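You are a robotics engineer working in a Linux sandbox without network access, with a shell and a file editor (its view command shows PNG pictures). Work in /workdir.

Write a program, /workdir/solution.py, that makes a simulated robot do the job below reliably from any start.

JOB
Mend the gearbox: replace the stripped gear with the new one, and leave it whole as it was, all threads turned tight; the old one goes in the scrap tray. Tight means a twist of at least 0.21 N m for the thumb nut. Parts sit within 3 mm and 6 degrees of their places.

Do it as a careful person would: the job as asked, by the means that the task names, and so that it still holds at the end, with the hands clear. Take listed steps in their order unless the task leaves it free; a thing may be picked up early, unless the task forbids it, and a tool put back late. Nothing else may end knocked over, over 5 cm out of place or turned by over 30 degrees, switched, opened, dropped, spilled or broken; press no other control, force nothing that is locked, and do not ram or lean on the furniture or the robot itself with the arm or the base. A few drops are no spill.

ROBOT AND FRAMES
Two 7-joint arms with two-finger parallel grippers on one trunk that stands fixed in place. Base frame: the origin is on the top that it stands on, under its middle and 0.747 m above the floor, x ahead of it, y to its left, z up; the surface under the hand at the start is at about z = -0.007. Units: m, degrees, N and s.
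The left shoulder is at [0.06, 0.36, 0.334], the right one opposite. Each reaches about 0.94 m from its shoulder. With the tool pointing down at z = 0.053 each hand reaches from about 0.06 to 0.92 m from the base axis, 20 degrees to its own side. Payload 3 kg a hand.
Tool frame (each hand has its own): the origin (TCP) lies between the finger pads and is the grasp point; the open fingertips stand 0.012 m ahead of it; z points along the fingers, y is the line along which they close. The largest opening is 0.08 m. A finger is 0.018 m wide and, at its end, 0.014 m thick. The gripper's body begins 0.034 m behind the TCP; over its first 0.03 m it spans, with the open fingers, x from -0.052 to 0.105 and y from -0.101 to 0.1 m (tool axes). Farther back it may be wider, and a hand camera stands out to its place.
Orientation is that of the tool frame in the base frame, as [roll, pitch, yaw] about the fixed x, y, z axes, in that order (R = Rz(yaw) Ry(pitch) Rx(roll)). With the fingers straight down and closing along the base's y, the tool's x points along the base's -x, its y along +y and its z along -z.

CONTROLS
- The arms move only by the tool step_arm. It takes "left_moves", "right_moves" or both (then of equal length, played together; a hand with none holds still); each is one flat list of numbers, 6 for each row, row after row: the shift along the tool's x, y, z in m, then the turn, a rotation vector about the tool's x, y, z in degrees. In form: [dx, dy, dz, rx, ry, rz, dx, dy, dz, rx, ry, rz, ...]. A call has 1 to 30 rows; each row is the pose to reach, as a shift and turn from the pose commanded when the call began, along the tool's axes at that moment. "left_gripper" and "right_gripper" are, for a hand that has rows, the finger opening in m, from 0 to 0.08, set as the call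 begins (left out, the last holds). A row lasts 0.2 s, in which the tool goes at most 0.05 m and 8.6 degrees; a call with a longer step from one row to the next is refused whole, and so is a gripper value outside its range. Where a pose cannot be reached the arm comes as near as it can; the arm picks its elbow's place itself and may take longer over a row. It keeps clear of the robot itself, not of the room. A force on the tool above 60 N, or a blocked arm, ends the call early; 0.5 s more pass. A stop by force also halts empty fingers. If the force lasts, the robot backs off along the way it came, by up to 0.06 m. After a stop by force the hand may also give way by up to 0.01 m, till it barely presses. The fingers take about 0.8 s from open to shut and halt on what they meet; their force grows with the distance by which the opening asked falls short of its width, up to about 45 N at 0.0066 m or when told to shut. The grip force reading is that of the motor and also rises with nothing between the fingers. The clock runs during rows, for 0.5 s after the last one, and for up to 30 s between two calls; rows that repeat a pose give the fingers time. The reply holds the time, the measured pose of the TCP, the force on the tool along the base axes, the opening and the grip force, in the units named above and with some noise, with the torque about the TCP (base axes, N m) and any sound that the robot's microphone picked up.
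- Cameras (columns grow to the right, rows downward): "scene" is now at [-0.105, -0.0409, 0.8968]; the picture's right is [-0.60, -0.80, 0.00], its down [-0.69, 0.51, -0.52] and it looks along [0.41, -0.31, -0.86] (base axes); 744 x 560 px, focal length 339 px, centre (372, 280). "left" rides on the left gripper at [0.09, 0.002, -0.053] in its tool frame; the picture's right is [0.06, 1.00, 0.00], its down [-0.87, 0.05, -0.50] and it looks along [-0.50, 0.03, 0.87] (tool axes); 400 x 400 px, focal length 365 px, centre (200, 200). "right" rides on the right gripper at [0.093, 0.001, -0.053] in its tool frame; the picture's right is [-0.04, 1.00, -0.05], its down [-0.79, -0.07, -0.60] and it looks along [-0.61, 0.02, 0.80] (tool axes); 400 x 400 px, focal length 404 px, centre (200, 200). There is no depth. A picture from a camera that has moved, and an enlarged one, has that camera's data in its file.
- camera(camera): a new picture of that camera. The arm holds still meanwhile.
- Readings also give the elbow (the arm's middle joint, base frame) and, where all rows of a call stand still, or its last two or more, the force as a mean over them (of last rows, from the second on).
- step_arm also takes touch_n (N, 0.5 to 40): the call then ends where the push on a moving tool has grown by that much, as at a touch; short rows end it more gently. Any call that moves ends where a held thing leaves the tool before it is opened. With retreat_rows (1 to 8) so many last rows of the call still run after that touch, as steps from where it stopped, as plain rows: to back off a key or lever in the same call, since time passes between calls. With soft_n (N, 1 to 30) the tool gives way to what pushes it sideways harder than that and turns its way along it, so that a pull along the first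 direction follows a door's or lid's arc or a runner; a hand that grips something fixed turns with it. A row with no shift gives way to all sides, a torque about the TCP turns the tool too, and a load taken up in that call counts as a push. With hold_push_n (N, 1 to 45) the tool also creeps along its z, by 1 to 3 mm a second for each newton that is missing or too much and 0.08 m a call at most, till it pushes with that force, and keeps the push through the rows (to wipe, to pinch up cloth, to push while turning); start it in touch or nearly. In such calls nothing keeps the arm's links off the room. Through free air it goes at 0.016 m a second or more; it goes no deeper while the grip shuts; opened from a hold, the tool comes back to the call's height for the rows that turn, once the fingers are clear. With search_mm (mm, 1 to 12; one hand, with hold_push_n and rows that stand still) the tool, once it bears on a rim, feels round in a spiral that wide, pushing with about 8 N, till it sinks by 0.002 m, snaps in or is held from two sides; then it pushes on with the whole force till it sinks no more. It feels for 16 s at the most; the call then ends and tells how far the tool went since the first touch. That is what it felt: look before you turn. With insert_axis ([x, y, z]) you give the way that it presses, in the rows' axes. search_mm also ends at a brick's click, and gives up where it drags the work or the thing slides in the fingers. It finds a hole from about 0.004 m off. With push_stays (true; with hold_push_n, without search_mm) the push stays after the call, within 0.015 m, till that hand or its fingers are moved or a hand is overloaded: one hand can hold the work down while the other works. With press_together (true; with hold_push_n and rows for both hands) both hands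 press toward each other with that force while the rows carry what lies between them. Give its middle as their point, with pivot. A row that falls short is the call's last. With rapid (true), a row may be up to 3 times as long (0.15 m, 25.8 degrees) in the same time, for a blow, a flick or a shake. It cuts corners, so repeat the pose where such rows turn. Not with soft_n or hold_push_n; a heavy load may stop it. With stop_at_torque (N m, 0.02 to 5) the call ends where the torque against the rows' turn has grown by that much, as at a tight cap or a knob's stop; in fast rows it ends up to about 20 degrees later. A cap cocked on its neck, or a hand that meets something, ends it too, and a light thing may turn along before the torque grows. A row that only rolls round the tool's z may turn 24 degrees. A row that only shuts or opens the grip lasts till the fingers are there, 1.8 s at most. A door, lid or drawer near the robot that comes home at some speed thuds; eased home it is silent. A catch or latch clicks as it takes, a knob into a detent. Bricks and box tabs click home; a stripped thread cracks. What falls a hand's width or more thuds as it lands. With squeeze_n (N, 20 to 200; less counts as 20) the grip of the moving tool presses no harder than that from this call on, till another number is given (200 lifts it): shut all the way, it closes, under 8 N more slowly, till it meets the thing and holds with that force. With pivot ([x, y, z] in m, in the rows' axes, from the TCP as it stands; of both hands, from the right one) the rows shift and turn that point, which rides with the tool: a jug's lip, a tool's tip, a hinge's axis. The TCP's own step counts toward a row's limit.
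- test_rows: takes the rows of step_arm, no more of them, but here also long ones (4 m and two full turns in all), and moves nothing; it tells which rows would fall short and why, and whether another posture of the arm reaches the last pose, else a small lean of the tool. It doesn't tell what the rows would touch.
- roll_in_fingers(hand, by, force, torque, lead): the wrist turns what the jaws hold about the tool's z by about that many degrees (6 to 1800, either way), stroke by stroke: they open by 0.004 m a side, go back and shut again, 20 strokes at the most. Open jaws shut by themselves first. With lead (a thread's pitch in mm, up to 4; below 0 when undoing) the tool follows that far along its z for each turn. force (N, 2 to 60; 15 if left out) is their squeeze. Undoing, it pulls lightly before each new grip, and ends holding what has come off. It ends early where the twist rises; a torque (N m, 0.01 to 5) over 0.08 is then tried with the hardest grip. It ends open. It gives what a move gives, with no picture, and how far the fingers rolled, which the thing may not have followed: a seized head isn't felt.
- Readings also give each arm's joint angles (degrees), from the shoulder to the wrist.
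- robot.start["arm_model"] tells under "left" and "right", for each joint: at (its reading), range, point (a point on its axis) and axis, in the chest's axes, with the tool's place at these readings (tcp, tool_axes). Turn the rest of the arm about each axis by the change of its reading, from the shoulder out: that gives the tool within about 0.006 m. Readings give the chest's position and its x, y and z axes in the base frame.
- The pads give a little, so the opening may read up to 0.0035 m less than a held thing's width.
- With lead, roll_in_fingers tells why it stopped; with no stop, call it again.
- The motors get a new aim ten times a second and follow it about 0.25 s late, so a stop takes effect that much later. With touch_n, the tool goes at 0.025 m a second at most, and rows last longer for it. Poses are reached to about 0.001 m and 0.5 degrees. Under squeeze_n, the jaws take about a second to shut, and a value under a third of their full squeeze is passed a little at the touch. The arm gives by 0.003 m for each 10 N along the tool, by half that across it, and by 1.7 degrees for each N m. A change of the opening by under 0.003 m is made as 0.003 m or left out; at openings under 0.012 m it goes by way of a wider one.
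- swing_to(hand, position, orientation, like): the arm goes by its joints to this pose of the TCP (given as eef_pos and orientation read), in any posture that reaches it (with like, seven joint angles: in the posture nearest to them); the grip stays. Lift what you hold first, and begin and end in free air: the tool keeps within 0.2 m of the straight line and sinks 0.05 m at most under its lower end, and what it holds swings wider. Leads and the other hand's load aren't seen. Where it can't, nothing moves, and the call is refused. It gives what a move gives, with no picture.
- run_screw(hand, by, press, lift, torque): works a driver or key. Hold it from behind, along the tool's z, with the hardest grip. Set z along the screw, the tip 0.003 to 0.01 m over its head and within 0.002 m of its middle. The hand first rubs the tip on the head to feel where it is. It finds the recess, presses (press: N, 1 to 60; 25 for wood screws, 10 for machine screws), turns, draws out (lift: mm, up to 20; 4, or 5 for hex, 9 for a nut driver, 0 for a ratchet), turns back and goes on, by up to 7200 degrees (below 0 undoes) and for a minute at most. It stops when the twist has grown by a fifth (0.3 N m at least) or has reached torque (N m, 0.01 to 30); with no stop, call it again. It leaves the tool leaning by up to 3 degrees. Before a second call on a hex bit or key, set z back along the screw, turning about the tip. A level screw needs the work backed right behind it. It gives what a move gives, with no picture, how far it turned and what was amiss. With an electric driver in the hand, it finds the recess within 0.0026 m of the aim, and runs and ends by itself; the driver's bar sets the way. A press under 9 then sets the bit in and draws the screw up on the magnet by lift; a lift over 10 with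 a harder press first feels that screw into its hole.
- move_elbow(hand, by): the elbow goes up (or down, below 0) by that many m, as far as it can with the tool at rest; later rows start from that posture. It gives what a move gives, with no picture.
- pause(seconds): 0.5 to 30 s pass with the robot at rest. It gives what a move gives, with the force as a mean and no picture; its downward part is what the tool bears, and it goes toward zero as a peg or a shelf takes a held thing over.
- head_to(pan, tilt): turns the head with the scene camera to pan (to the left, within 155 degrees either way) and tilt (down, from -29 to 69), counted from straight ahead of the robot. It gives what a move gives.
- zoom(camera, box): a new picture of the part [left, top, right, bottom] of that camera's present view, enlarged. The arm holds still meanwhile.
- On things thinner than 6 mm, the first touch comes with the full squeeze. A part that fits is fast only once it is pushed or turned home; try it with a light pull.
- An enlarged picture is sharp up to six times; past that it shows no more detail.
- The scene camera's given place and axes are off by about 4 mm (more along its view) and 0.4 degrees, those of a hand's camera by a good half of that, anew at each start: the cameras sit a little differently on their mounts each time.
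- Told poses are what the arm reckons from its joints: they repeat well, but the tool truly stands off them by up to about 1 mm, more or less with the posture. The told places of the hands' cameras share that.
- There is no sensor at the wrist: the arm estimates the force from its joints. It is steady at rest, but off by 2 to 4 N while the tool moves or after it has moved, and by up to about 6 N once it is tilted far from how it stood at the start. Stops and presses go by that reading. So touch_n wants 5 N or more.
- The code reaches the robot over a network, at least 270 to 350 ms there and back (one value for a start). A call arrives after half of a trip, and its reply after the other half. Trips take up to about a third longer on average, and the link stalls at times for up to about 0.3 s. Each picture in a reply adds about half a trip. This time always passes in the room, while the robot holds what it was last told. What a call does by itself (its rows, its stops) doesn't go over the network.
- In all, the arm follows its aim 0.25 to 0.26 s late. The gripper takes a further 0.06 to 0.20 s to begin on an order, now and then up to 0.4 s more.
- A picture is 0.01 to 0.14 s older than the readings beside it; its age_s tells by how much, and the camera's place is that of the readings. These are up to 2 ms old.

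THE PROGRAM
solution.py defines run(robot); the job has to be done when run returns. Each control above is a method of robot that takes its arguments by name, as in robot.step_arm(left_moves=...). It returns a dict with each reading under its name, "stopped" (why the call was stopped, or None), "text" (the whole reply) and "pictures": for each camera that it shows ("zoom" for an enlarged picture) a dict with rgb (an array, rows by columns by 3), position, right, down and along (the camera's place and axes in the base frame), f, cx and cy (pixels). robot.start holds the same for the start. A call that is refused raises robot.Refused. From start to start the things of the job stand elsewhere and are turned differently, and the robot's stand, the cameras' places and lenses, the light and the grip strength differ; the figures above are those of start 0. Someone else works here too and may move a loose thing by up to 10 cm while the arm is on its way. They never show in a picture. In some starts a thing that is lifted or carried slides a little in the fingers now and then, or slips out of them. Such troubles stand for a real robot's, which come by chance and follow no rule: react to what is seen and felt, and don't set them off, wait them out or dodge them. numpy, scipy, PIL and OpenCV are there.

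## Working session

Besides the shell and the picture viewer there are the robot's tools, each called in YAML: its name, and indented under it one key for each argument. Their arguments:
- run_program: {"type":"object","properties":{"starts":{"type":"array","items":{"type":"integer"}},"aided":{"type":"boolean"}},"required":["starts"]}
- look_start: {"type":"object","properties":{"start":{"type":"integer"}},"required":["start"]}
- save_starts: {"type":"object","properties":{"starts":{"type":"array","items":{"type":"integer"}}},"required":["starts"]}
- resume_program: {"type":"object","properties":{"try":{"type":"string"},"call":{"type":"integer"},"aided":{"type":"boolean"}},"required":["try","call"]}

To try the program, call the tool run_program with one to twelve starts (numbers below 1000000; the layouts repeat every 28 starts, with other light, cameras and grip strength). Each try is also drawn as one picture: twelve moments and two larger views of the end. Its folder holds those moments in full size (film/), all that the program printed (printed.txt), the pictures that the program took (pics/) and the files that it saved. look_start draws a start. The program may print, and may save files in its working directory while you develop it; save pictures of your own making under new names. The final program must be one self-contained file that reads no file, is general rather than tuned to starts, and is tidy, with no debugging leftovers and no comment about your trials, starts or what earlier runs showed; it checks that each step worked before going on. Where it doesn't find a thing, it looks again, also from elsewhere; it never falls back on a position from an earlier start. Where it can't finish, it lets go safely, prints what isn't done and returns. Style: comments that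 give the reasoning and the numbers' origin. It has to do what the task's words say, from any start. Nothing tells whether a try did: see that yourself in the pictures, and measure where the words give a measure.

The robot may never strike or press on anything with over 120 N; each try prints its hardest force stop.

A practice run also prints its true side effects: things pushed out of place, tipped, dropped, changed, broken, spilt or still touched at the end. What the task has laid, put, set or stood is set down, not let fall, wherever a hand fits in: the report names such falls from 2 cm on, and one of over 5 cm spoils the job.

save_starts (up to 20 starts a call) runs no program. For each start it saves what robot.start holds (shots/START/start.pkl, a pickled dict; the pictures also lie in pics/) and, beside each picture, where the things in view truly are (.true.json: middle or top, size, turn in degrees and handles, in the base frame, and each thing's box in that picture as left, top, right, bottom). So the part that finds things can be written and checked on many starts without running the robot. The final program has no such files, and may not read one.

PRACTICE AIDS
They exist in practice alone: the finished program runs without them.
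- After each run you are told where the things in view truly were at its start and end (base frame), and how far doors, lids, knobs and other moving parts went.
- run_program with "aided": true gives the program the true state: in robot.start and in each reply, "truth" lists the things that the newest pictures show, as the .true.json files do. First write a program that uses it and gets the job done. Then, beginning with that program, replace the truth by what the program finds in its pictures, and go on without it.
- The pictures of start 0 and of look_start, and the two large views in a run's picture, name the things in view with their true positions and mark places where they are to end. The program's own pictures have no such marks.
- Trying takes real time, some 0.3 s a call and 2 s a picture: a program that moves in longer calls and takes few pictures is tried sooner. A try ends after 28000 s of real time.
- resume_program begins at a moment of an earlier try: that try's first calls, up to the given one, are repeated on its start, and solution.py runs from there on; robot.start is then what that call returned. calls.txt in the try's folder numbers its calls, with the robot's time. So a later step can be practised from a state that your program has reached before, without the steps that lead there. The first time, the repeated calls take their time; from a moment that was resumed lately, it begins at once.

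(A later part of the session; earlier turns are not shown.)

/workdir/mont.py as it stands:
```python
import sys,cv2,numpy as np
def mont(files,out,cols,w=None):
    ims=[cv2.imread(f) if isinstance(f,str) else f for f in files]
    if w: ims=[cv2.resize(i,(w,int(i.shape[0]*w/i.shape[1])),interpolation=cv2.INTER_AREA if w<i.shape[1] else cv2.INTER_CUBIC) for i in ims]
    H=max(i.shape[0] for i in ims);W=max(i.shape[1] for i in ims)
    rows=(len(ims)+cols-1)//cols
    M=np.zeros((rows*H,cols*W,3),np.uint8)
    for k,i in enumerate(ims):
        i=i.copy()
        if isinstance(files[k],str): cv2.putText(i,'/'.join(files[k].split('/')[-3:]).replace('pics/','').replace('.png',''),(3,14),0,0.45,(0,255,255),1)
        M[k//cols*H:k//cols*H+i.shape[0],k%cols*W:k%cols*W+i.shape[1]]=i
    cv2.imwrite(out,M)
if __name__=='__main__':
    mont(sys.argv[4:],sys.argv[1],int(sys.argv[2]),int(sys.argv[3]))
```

View /workdir/v/a.png

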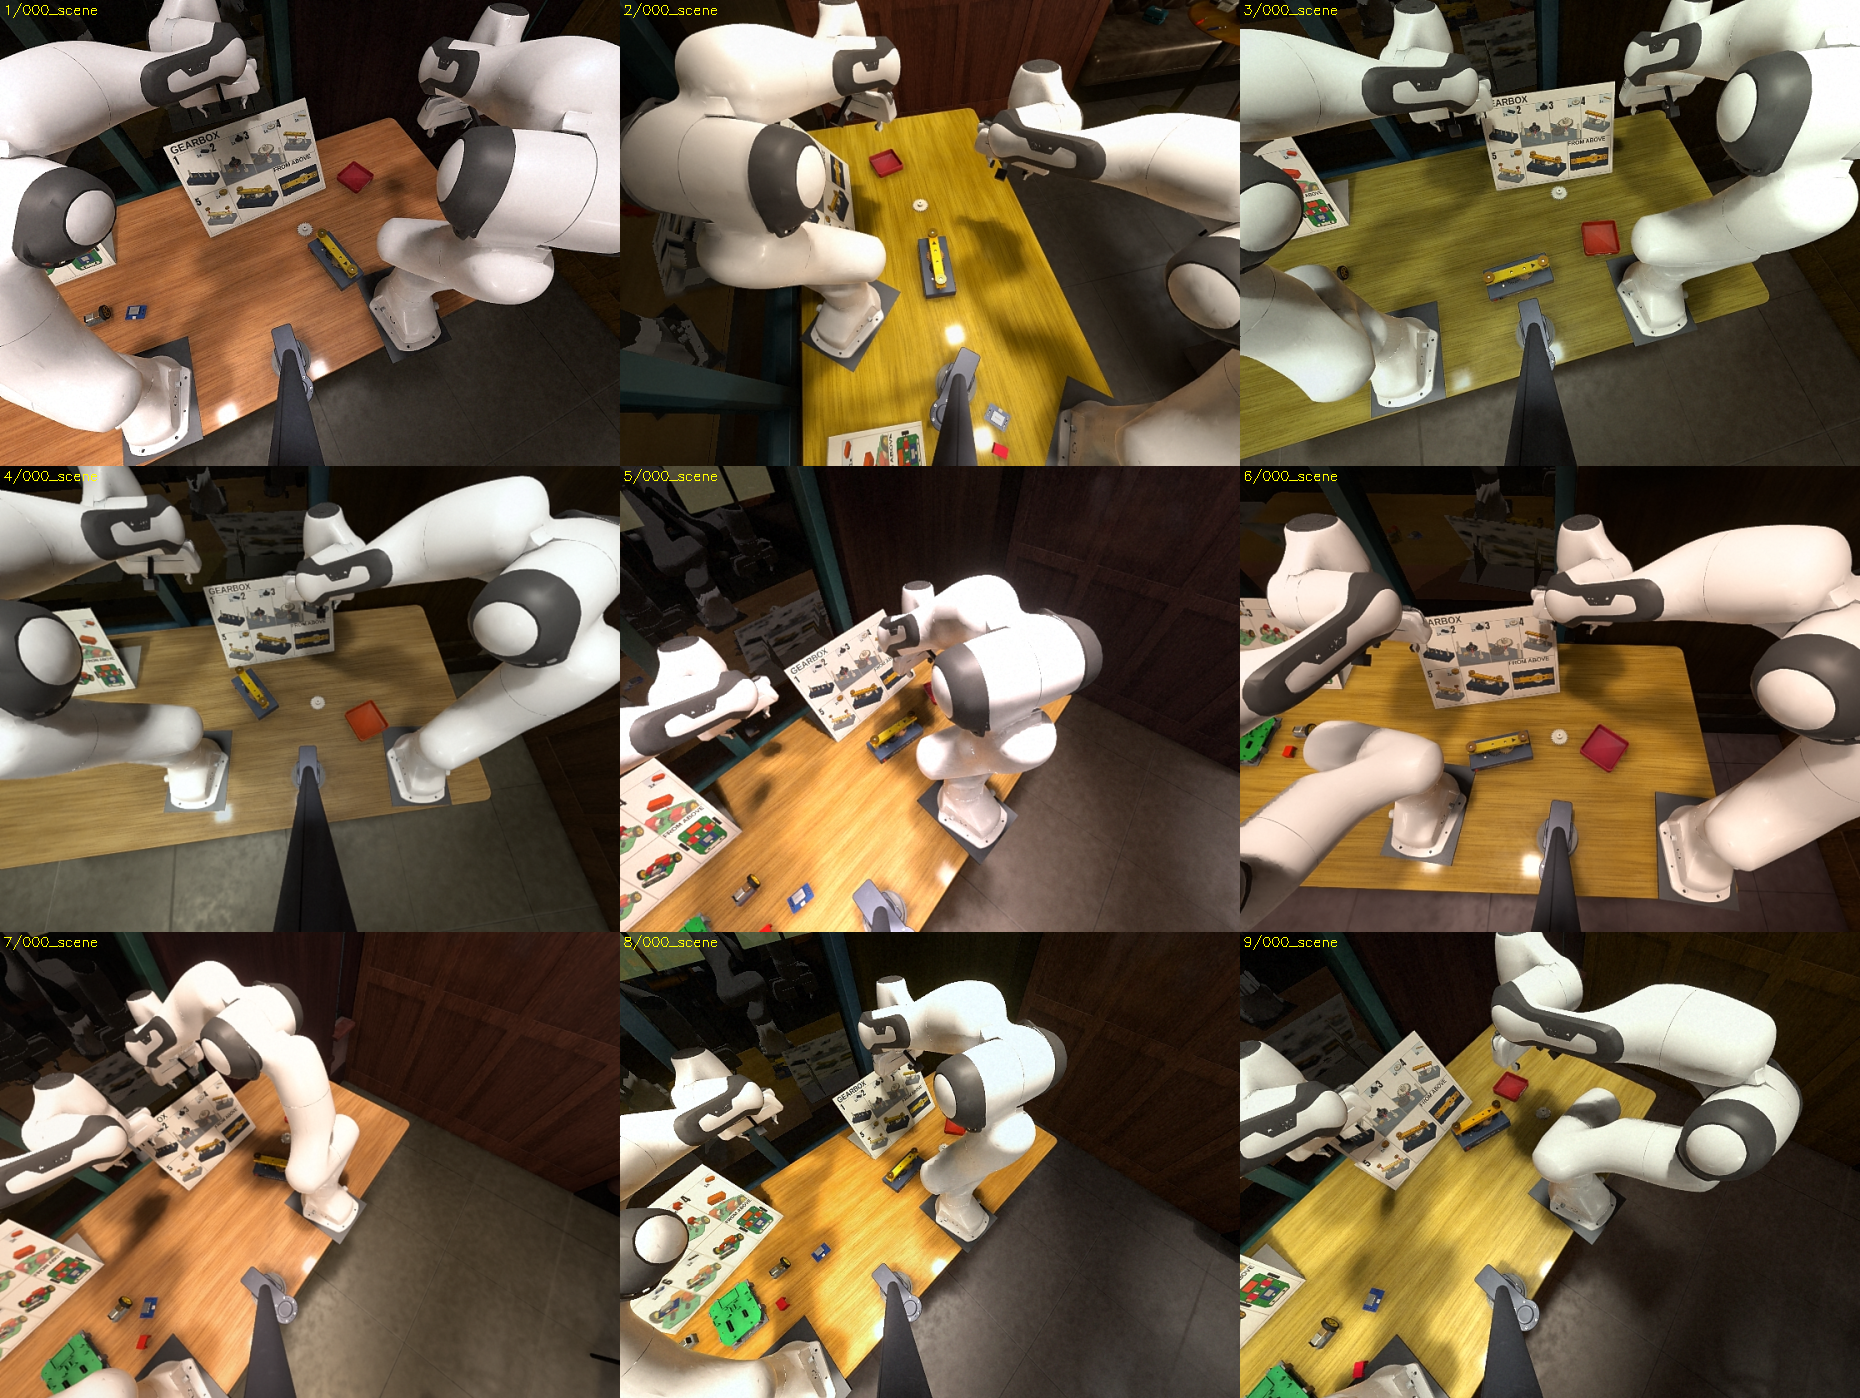

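View /workdir/v/b.png

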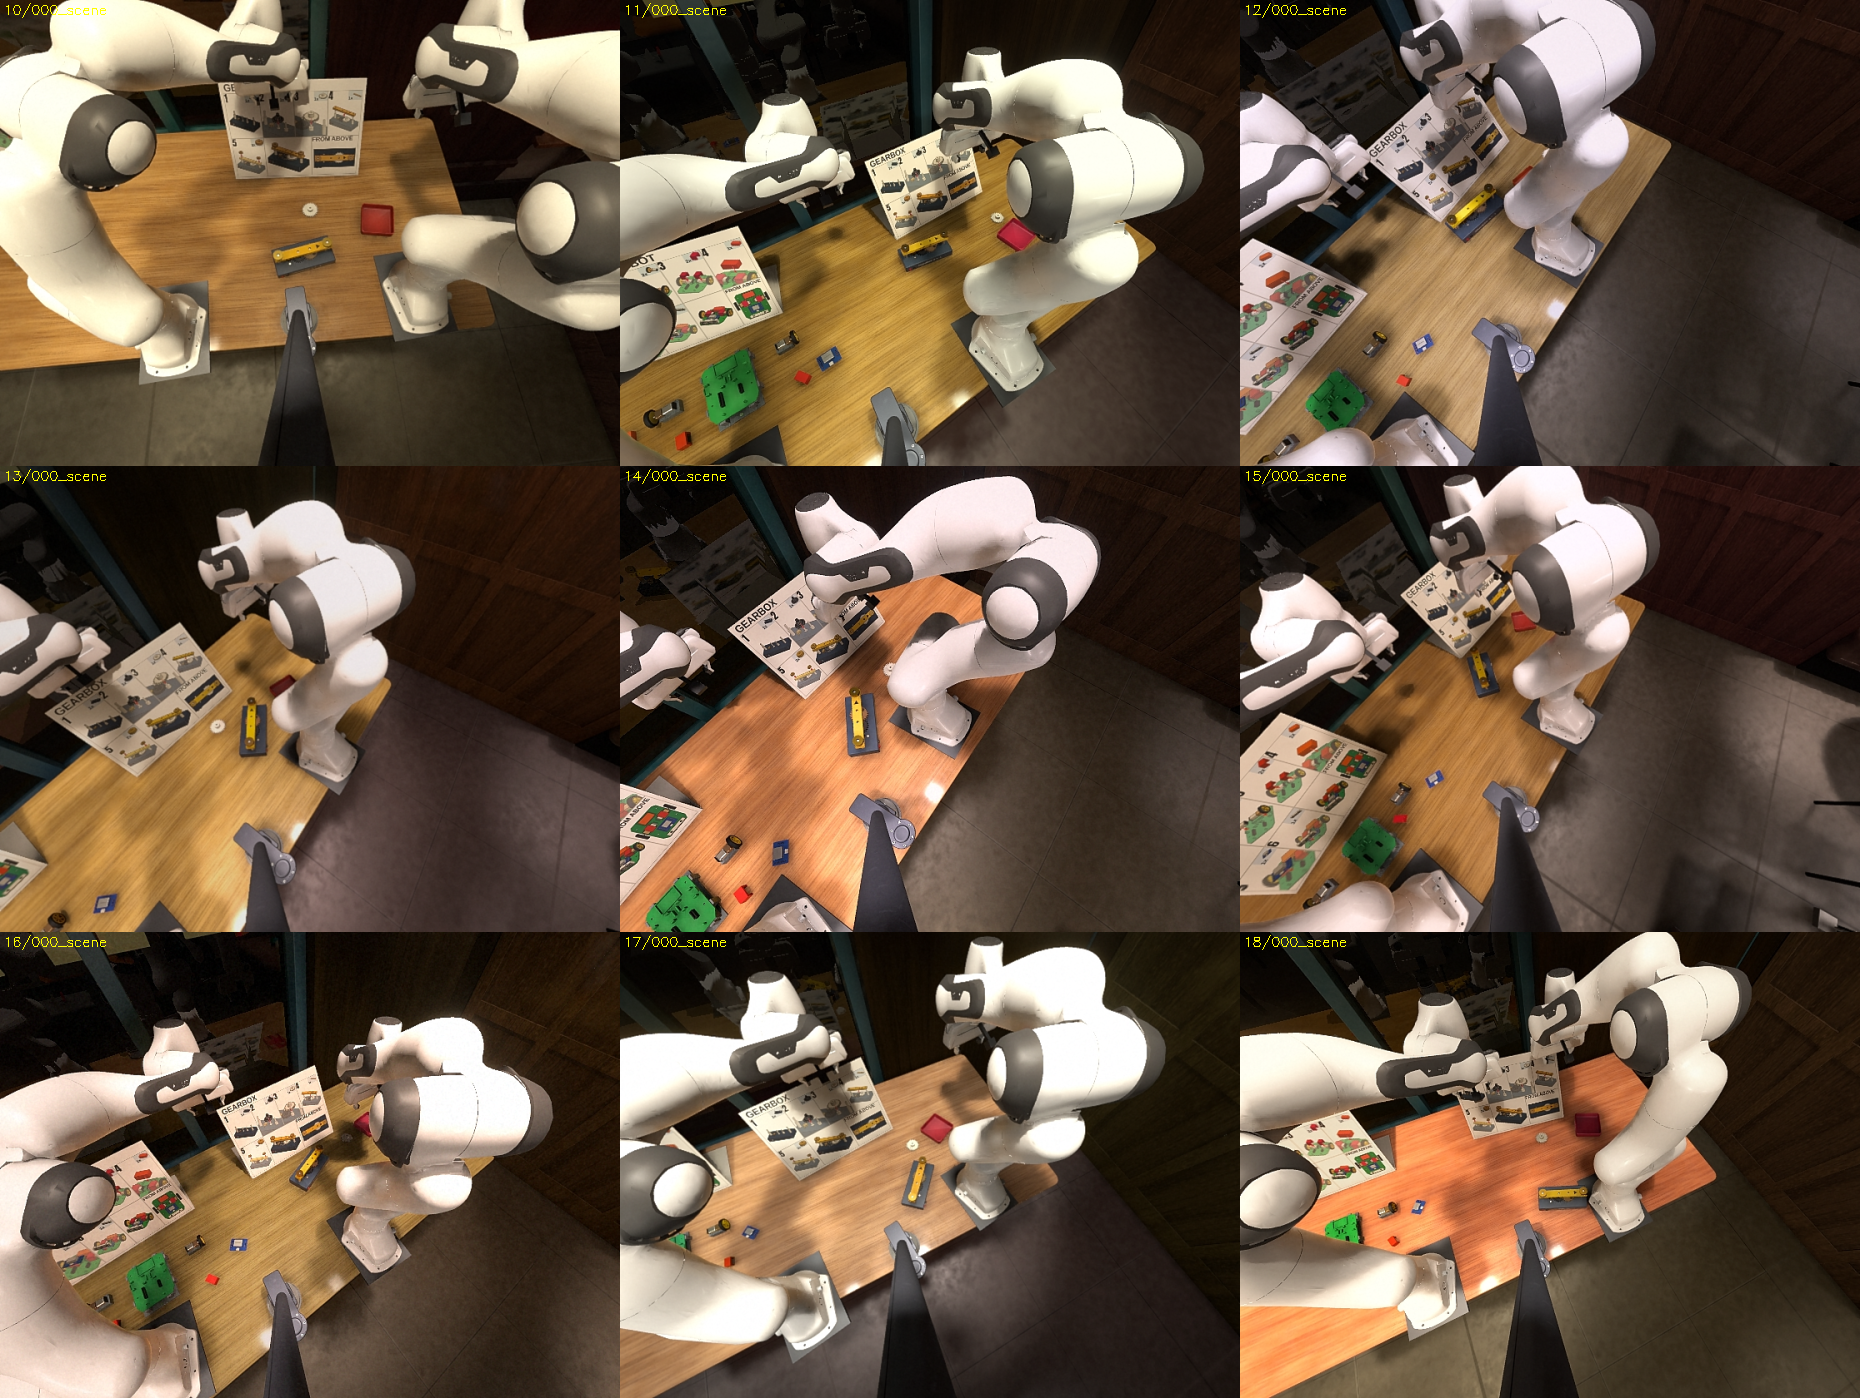

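View /workdir/v/c.png

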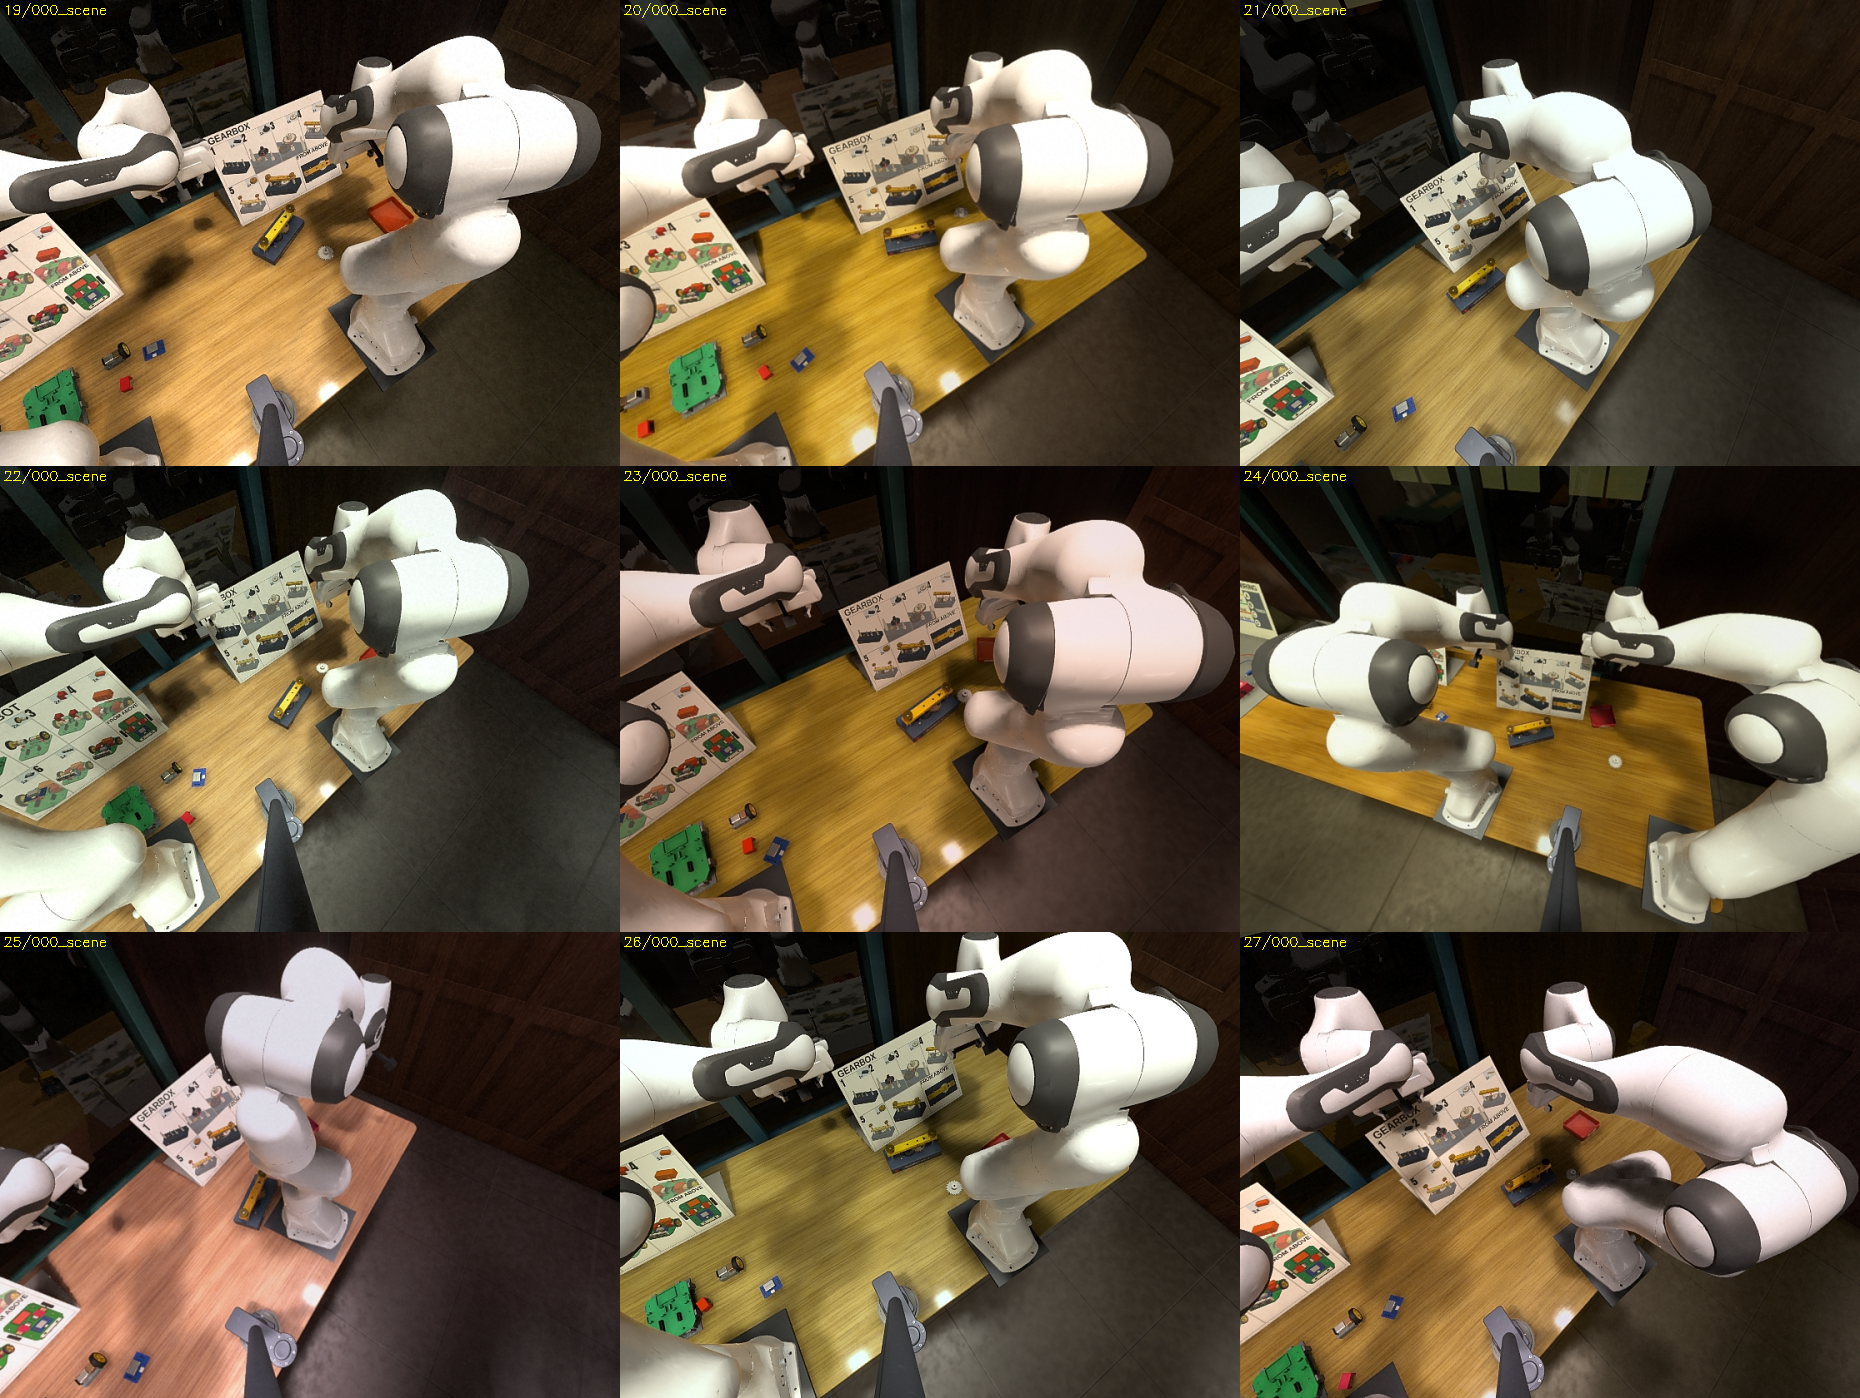

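```bash
cd /workdir; cat > solution.py <<'E'
import numpy as np
from scipy.spatial.transform import Rotation as Rot
def proj(p,P):
    d=np.array(P)-p['position']; z=d@p['along']
    return np.array([p['cx']+p['f']*(d@p['right'])/z,p['cy']+p['f']*(d@p['down'])/z])
def run(robot):
    s=robot.start
    print(s['truth'])
    T={t['name']:t for t in s['truth']}
    b=T['gearbox leaflet']['box']
    r=robot.zoom(camera='scene',box=b)
    print(r['text']); print({k:(v if k!='rgb' else v.shape) for k,v in r['pictures']['zoom'].items()}, r.keys())
    x0,y0,x1,y1=b
    xm,ym=(x0+x1)//2,(y0+y1)//2
    for bb in ([x0,y0+20,xm+10,ym+30],[xm-10,y0,x1,ym+10],[x0,ym-10,xm+10,y1],[xm-10,ym-30,x1,y1-20]):
        robot.zoom(camera='scene',box=bb)
    robot.zoom(camera='scene',box=T['gearbox housing']['box'])
E
```

```text
(no output)
```

run_program:
  starts: [1]
  aided: true

```text
start 1: the program crashed; ended at 0 s after 0 calls; force stops 0; side effects: none; picture: runs/003_start1/film.png
truly, at the start (base frame, m): gearbox housing middle [0.232, -0.221, 0.044], turned -164.0 degrees; step gear middle [0.246, -0.217, 0.049], turned -164.0 degrees; new gear middle [0.377, -0.169, 0.009], turned -55.0 degrees; gear bridge middle [0.232, -0.221, 0.071], turned -164.0 degrees; thumb nut middle [0.303, -0.201, 0.084], turned -164.0 degrees; thumb nut middle [0.161, -0.241, 0.086], turned 107.0 degrees; stripped gear middle [0.212, -0.226, 0.054], turned -164.0 degrees; scrap tray top [0.522, -0.417, 0.002], turned -63.0 degrees; gearbox leaflet middle [0.585, -0.063, 0.139], turned -81.0 degrees; scrap tray middle [0.522, -0.417, 0.012], turned -63.0 degrees
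truly, at the end (base frame, m): gearbox housing middle [0.232, -0.221, 0.044], turned -164.0 degrees; step gear middle [0.246, -0.217, 0.049], turned -164.0 degrees; new gear middle [0.377, -0.169, 0.009], turned -55.0 degrees; gear bridge middle [0.232, -0.221, 0.071], turned -164.0 degrees; thumb nut middle [0.303, -0.201, 0.084], turned -164.0 degrees; thumb nut middle [0.161, -0.241, 0.086], turned 107.0 degrees; stripped gear middle [0.212, -0.226, 0.054], turned -164.0 degrees; scrap tray top [0.522, -0.417, 0.002], turned -63.0 degrees; gearbox leaflet middle [0.585, -0.063, 0.139], turned -81.0 degrees; scrap tray middle [0.522, -0.417, 0.012], turned -63.0 degrees
[{'name': 'gearbox housing', 'centre': [0.232, -0.221, 0.044], 'size': [0.184, 0.087, 0.091], 'yaw': -164.0, 'tilt': 0, 'foot_top_z': [-0.002, 0.089]}, {'name': 'step gear', 'centre': [0.246, -0.217, 0.049], 'size': [0.045, 0.046, 0.029], 'yaw': -164.0, 'tilt': 0, 'foot_top_z': [0.034, 0.063]}, {'name': 'new gear', 'centre': [0.377, -0.169, 0.009], 'size': [0.053, 0.054, 0.02], 'yaw': -55.0, 'tilt': 0, 'foot_top_z': [-0.002, 0.019]}, {'name': 'gear bridge', 'centre': [0.232, -0.221, 0.071], 'size': [0.174, 0.025, 0.012], 'yaw': -164.0, 'tilt': 0, 'foot_top_z': [0.065, 0.077]}, {'name': 'thumb nut', 'centre': [0.303, -0.201, 0.084], 'size': [0.029, 0.029, 0.015], 'yaw': -164.0, 'tilt': 0, 'foot_top_z': [0.077, 0.092]}, {'name': 'thumb nut', 'centre': [0.161, -0.241, 0.086], 'size': [0.029, 0.029, 0.015], 'yaw': 107.0, 'tilt': 0, 'foot_top_z': [0.079, 0.094]}, {'name': 'stripped gear', 'centre': [0.212, -0.226, 0.054], 'size': [0.053, 0.054, 0.02], 'yaw': -164.0, 'tilt': 0, 'foot_top_z': [0.043, 0.064]}, {'name': 'scrap tray', 'top': [0.522, -0.417, 0.002], 'size': [0.093, 0.093], 'yaw': -63.0}, {'name':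 'gearbox leaflet', 'centre': [0.585, -0.063, 0.139], 'size': [0.445, 0.204, 0.281], 'yaw': -81.0, 'tilt': 0, 'foot_top_z': [-0.002, 0.28]}, {'name': 'scrap tray', 'centre': [0.522, -0.417, 0.012], 'size': [0.102, 0.102, 0.027], 'yaw': -63.0, 'tilt': 0, 'foot_top_z': [-0.002, 0.025]}]
Traceback (most recent call last):
  File "solution.py", line 10, in run
    b=T['gearbox leaflet']['box']
      ~~~~~~~~~~~~~~~~~~~~^^^^^^^
KeyError: 'box'
```

```bash
cd /workdir; cat > solution.py <<'E'
import numpy as np
def run(robot):
    s=robot.start
    b=[195,110,395,290]
    r=robot.zoom(camera='scene',box=b)
    print(r['text']); print({k:(v if k!='rgb' else v.shape) for k,v in r['pictures']['zoom'].items()}, r.keys())
    x0,y0,x1,y1=b
    xm,ym=(x0+x1)//2,(y0+y1)//2
    for bb in ([x0,y0+20,xm+10,ym+30],[xm-10,y0,x1,ym+10],[x0,ym-10,xm+10,y1],[xm-10,ym-30,x1,y1-20]):
        robot.zoom(camera='scene',box=bb)
    robot.zoom(camera='scene',box=[350,255,450,355])
E
```

```text
(no output)
```

run_program:
  starts: [1]
  aided: true

```text
start 1: the program ran to its end; ended at 3 s after 6 calls; force stops 0; side effects: none; picture: runs/004_start1/film.png
truly, at the start (base frame, m): gearbox housing middle [0.232, -0.221, 0.044], turned -164.0 degrees; step gear middle [0.246, -0.217, 0.049], turned -164.0 degrees; new gear middle [0.377, -0.169, 0.009], turned -55.0 degrees; gear bridge middle [0.232, -0.221, 0.071], turned -164.0 degrees; thumb nut middle [0.303, -0.201, 0.084], turned -164.0 degrees; thumb nut middle [0.161, -0.241, 0.086], turned 107.0 degrees; stripped gear middle [0.212, -0.226, 0.054], turned -164.0 degrees; scrap tray top [0.522, -0.417, 0.002], turned -63.0 degrees; gearbox leaflet middle [0.585, -0.063, 0.139], turned -81.0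 degrees; scrap tray middle [0.522, -0.417, 0.012], turned -63.0 degrees
truly, at the end (base frame, m): gearbox housing middle [0.232, -0.221, 0.044], turned -164.0 degrees; step gear middle [0.246, -0.217, 0.049], turned -164.0 degrees; new gear middle [0.377, -0.169, 0.009], turned -55.0 degrees; gear bridge middle [0.232, -0.221, 0.071], turned -164.0 degrees; thumb nut middle [0.303, -0.201, 0.084], turned -164.0 degrees; thumb nut middle [0.161, -0.241, 0.086], turned 107.0 degrees; stripped gear middle [0.212, -0.226, 0.054], turned -164.0 degrees; scrap tray top [0.522, -0.417, 0.002], turned -63.0 degrees; gearbox leaflet middle [0.585, -0.063, 0.139], turned -81.0 degrees; scrap tray middle [0.522, -0.417, 0.012], turned -63.0 degrees
3.11 times; it has an f, cx and cy of its own
{'position': array([-0.0982, -0.0215,  0.8937]), 'right': array([-0.3287, -0.9444,  0.    ]), 'down': array([-0.8305,  0.289 , -0.4761]), 'along': array([ 0.4497, -0.1565, -0.8794]), 'f': 1120.2, 'cx': 611.6, 'cy': 528.9, 'age_s': 0.026, 'rgb': (560, 744, 3)} dict_keys(['stopped', 'text', '3.11 times; it has an f, cx and cy of its own', 'truth', 'pictures'])
```

```bash
cd /workdir; ls -R runs/004_start1; cat runs/004_start1/calls.txt; python3 mont.py v/a.png 2 0 runs/004_start1/pics/*zoom.png
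```

```text
runs/004_start1:
calls.txt
film
film.png
pics
printed.txt
solution.py

runs/004_start1/film:
00_0s.png
01_0s.png
02_0s.png
03_0s.png
04_0s.png
05_0s.png
06_3s.png
07_3s.png
08_3s.png
09_3s.png
10_3s.png
11_3s.png

runs/004_start1/pics:
000_left.json
000_left.png
000_right.json
000_right.png
000_scene.json
000_scene.png
001_zoom.json
001_zoom.png
002_zoom.json
002_zoom.png
003_zoom.json
003_zoom.png
004_zoom.json
004_zoom.png
005_zoom.json
005_zoom.png
006_zoom.json
006_zoom.png
1 0.2 s zoom
2 0.7 s zoom
3 1.2 s zoom
4 1.8 s zoom
5 2.3 s zoom
6 2.8 s zoom
```

View /workdir/v/a.png

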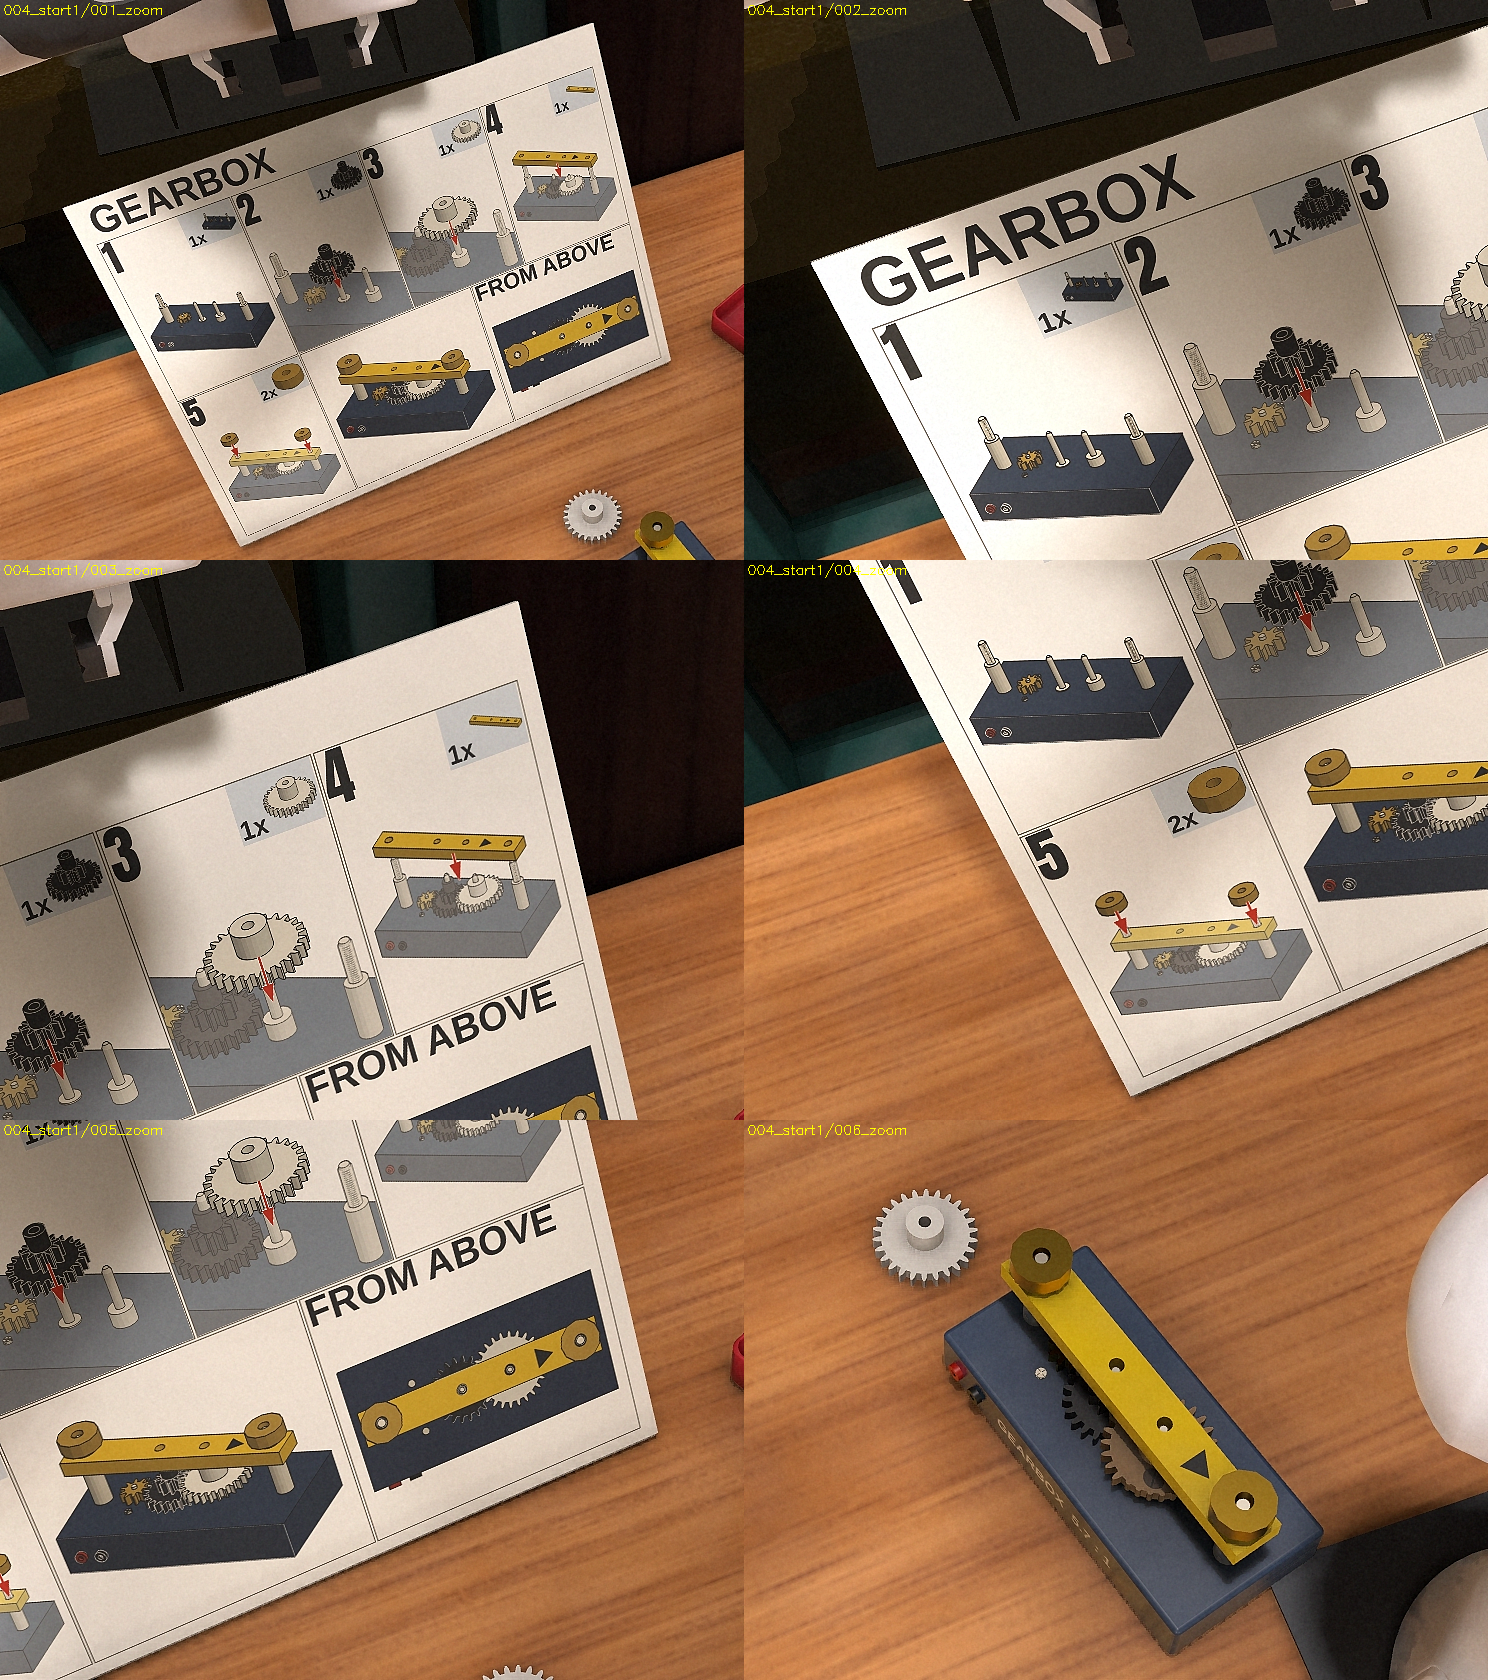

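```bash
cd /workdir; cat > xlib.py <<'E'
import numpy as np, pickle
from scipy.spatial.transform import Rotation as Rot
def down(yaw):
    # tool x heads along base direction yaw (deg); z down
    a=np.radians(yaw); x=np.array([np.cos(a),np.sin(a),0]); z=np.array([0,0,-1.]); return np.c_[x,np.cross(z,x),z]
class B:
    def __init__(s,robot):
        s.r=robot; s.st=dict(robot.start); s.n=0
    def call(s,name,show=False,**k):
        r=getattr(s.r,name)(**k); s.n+=1
        s.st.update(r)
        if show: print('##',s.n,name,{a:b for a,b in k.items() if 'moves' not in a},list(r.get('pictures',{})),'\n   '+'\n   '.join(l for l in r['text'].split('\n') if not l.startswith(('chest','head',s.other+'_')) and 'elbow' not in l))
        return r
    other='left'
    def pose(s,h):
        return np.array(s.st[h+'_eef_pos']),Rot.from_euler('xyz',s.st[h+'_orientation'],degrees=True).as_matrix()
    def go(s,h,p,R=None,grip=None,step=0.04,show=False,**k):
        p0,R0=s.pose(h)
        if R is None:R=R0
        d=R0.T@(np.array(p)-p0); rv=Rot.from_matrix(R0.T@R).as_rotvec(degrees=True)
        n=int(max(1,np.ceil(np.linalg.norm(d)/step),np.ceil(np.linalg.norm(rv)/8)))
        rows=[float(x) for i in range(1,n+1) for x in np.r_[d,rv]*i/n]
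        k[h+'_moves']=rows
        if grip is not None:k[h+'_gripper']=grip
        return s.call('step_arm',show,**k)
    def rows(s,h,rows,grip=None,show=True,**k):
        k[h+'_moves']=[float(x) for x in np.ravel(rows)]
        if grip is not None:k[h+'_gripper']=grip
        return s.call('step_arm',show,**k)
    def truth(s,r=None,names=None):
        for t in (r or s.st).get('truth',[]):
            if 'centre' in t and (names is None or any(n in t['name'] for n in names)): print('   T',t['name'],t['centre'],t.get('yaw'),t.get('tilt'),t.get('foot_top_z'),t.get('now',''))
E
cat > e1.py <<'E'
def run(robot):
    b=B(robot); h='right'
    nut=np.array([0.425,-0.25,0.090]); R=down(174)
    b.go(h,[0.40,-0.40,0.33],R,show=True)
    r=b.go(h,[0.42,-0.32,0.22],R,show=True)
    r=b.call('camera',True,camera='right'); b.truth(r)
    b.go(h,nut+[0,0,0.06],R,grip=0.05,show=True)
    b.call('zoom',camera='right',box=[100,150,300,350])
    b.go(h,nut+[0,0,-0.001],R,step=0.02,show=True,touch_n=8)
    r=b.call('roll_in_fingers',True,hand=h,by=-1800,lead=-1.25,force=20,torque=0.6)
    r=b.call('camera',camera='right'); b.truth(r)
E
cat xlib.py e1.py > solution.py
```

```text
(no output)
```

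run_program:
  starts: [11]
  aided: true

```text
start 11: the program ran to its end; ended at 81 s after 8 calls; force stops 0; side effects: none; picture: runs/005_start11/film.png
truly, at the start (base frame, m): gearbox housing middle [0.418, -0.32, 0.043], turned -96.0 degrees; step gear middle [0.419, -0.306, 0.048], turned -96.0 degrees; new gear middle [0.422, -0.649, 0.009], turned 94.0 degrees; gear bridge middle [0.418, -0.32, 0.069], turned -96.0 degrees; thumb nut middle [0.425, -0.25, 0.082], turned -96.0 degrees; thumb nut middle [0.411, -0.391, 0.085], turned -76.0 degrees; stripped gear middle [0.416, -0.34, 0.052], turned -96.0 degrees; scrap tray top [0.315, -0.654, 0.003], turned 16.0 degrees; gearbox leaflet middle [0.644, -0.461, 0.134], turned -84.0 degrees; scrap tray middle [0.315, -0.654, 0.013], turned 16.0 degrees; wheel motor middle [0.345, 0.183, 0.025], turned -86.0 degrees
truly, at the end (base frame, m): gearbox housing middle [0.416, -0.319, 0.043], turned -94.0 degrees; step gear middle [0.418, -0.305, 0.048], turned -94.0 degrees; new gear middle [0.422, -0.649, 0.009], turned 94.0 degrees; gear bridge middle [0.417, -0.319, 0.069], turned -94.0 degrees; thumb nut middle [0.422, -0.248, 0.085], turned 142.0 degrees; thumb nut middle [0.411, -0.39, 0.085], turned -74.0 degrees; stripped gear middle [0.415, -0.339, 0.052], turned -94.0 degrees; motor pinion middle [0.42, -0.274, 0.038], turned to -0.0 degrees (shut 0.0, open 360.0); gearbox leaflet middle [0.644, -0.461, 0.134], turned -84.0 degrees; control board middle [0.245, 0.094, 0.01], turned -84.0 degrees; scrap tray middle [0.315, -0.654, 0.013], turned 16.0 degrees; wheel motor middle [0.345, 0.183, 0.025], turned -86.0 degrees
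truly, parts that move: motor pinion turns from 0 (shut) to 360 (open) degrees: -0 at the start, -0 to -0 on the way, -0 at the end
.069] -96.0 0 [0.064, 0.075] 
   T thumb nut [0.425, -0.25, 0.082] -96.0 0 [0.075, 0.09] 
   T thumb nut [0.411, -0.391, 0.085] -76.0 0 [0.077, 0.092] 
   T stripped gear [0.416, -0.34, 0.052] -96.0 0 [0.043, 0.062] 
   T motor pinion [0.422, -0.276, 0.038] None None None -0.0
   T gearbox leaflet [0.644, -0.461, 0.134] -84.0 0 [-0.001, 0.268] 
   T scrap tray [0.315, -0.654, 0.013] 16.0 0 [-0.001, 0.027] 
   T wheel motor [0.345, 0.183, 0.025] -86.0 0 [0.003, 0.047] 
## 4 step_arm {'right_gripper': 0.05} [] 
   t: 5.8
   right_eef_pos: [0.4254, -0.2497, 0.1493]
   right_orientation: [-179.7, 0.1, 174.0]
   right_ft_force: [-1.7, 0.8, 0.7]
   right_ft_torque: [0.01, -0.32, 0.14]
   right_opening: 0.05
   right_grasp_force: 0.1
   right_joint angles: [-7.9, -8.0, 26.3, 159.5, 6.8, 27.9, 18.2]
   right joints allow a turn about the tool's z of: [140.0, -230.0]
## 6 step_arm {'touch_n': 8} [] 
   t: 9.7
   right_eef_pos: [0.4248, -0.251, 0.0892]
   right_orientation: [179.6, 0.0, 174.0]
   right_ft_force: [-2.8, 1.6, 0.0]
   right_ft_torque: [-0.07, -0.27, 0.18]
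   right_opening: 0.05
   right_grasp_force: 0.1
   right_joint angles: [-10.0, 5.1, 24.9, 159.4, -6.3, 15.9, 26.8]
   right joints allow a turn about the tool's z of: [90.0, -280.0]
## 7 roll_in_fingers {'hand': 'right', 'by': -1800, 'lead': -1.25, 'force': 20, 'torque': 0.6} [] 
   t: 80.0
   right_eef_pos: [0.4212, -0.2478, 0.092]
   right_orientation: [-179.9, 0.8, 75.2]
   right_ft_force: [-1.9, 0.3, -0.7]
   right_mean force: [-1.83, 0.22, -0.75]
   right_ft_torque: [0.05, -0.21, 0.18]
   right_opening: 0.0425
   right_grasp_force: 0.1
   right_joint angles: [-60.6, 15.1, 69.3, 157.1, -40.7, 23.0, -208.6]
   fingers rolled: -980.0
   strokes: 6
   T gearbox housing [0.416, -0.319, 0.043] -94.0 0 [-0.001, 0.087] 
   T step gear [0.418, -0.305, 0.048] -94.0 0 [0.034, 0.062] 
   T new gear [0.422, -0.649, 0.009] 94.0 0 [-0.001, 0.019] 
   T gear bridge [0.417, -0.319, 0.069] -94.0 0 [0.064, 0.075] 
   T thumb nut [0.422, -0.248, 0.085] 142.0 0 [0.078, 0.093] 
   T thumb nut [0.411, -0.39, 0.085] -74.0 0 [0.077, 0.092] 
   T stripped gear [0.415, -0.339, 0.052] -94.0 0 [0.043, 0.062] 
   T motor pinion [0.42, -0.274, 0.038] None None None -0.0
   T gearbox leaflet [0.644, -0.461, 0.134] -84.0 0 [-0.001, 0.268] 
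   T control board [0.245, 0.094, 0.01] -84.0 0 [-0.001, 0.021] 
   T scrap tray [0.315, -0.654, 0.013] 16.0 0 [-0.001, 0.027] 
   T wheel motor [0.345, 0.183, 0.025] -86.0 0 [0.003, 0.047]
```

```bash
cd /workdir; ls runs/005*/pics
```

```text
000_left.json
000_left.png
000_right.json
000_right.png
000_scene.json
000_scene.png
003_right.json
003_right.png
006_zoom.json
006_zoom.png
010_right.json
010_right.png
```

```bash
cd /workdir; head -40 runs/005*/printed.txt; cat runs/005*/calls.txt; python3 mont.py v/a.png 3 600 runs/005*/pics/{003_right,006_zoom,010_right}.png
```

```text
## 1 step_arm {} [] 
   t: 1.8
   right_eef_pos: [0.3995, -0.4003, 0.3296]
   right_orientation: [179.8, 0.1, 174.1]
   right_ft_force: [-2.1, 0.0, 0.2]
   right_ft_torque: [0.19, -0.23, 0.17]
   right_opening: 0.08
   right_grasp_force: 0.1
   right_joint angles: [-15.0, -37.8, 7.6, 154.1, 5.4, 63.5, -5.5]
   right joints allow a turn about the tool's z of: [170.0, -260.0]
## 2 step_arm {} [] 
   t: 3.6
   right_eef_pos: [0.4201, -0.3199, 0.2203]
   right_orientation: [-180.0, -0.2, 174.0]
   right_ft_force: [-2.7, 2.0, 0.6]
   right_ft_torque: [-0.22, -0.28, 0.17]
   right_opening: 0.08
   right_grasp_force: 0.0
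   right_joint angles: [-9.6, -23.1, 17.4, 160.1, 10.0, 42.7, 4.9]
   right joints allow a turn about the tool's z of: [150.0, -260.0]
## 3 camera {'camera': 'right'} ['right'] 
   taken
   T gearbox housing [0.418, -0.32, 0.043] -96.0 0 [-0.001, 0.087] 
   T step gear [0.419, -0.306, 0.048] -96.0 0 [0.034, 0.062] 
   T new gear [0.422, -0.649, 0.009] 94.0 0 [-0.001, 0.019] 
   T gear bridge [0.418, -0.32, 0.069] -96.0 0 [0.064, 0.075] 
   T thumb nut [0.425, -0.25, 0.082] -96.0 0 [0.075, 0.09] 
   T thumb nut [0.411, -0.391, 0.085] -76.0 0 [0.077, 0.092] 
   T stripped gear [0.416, -0.34, 0.052] -96.0 0 [0.043, 0.062] 
   T motor pinion [0.422, -0.276, 0.038] None None None -0.0
   T gearbox leaflet [0.644, -0.461, 0.134] -84.0 0 [-0.001, 0.268] 
   T scrap tray [0.315, -0.654, 0.013] 16.0 0 [-0.001, 0.027] 
   T wheel motor [0.345, 0.183, 0.025] -86.0 0 [0.003, 0.047] 
## 4 step_arm {'right_gripper': 0.05} [] 
   t: 5.8
   right_eef_pos: [0.4254, -0.2497, 0.1493]
   right_orientation: [-179.7, 0.1, 174.0]
   right_ft_force: [-1.7, 0.8, 0.7]
   right_ft_torque: [0.01, -0.32, 0.14]
   right_opening: 0.05
1 1.8 s step_arm
2 3.6 s step_arm
3 4.0 s camera
4 5.8 s step_arm
5 6.2 s zoom
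6 9.7 s step_arm
7 80.0 s roll_in_fingers
8 80.3 s camera
```

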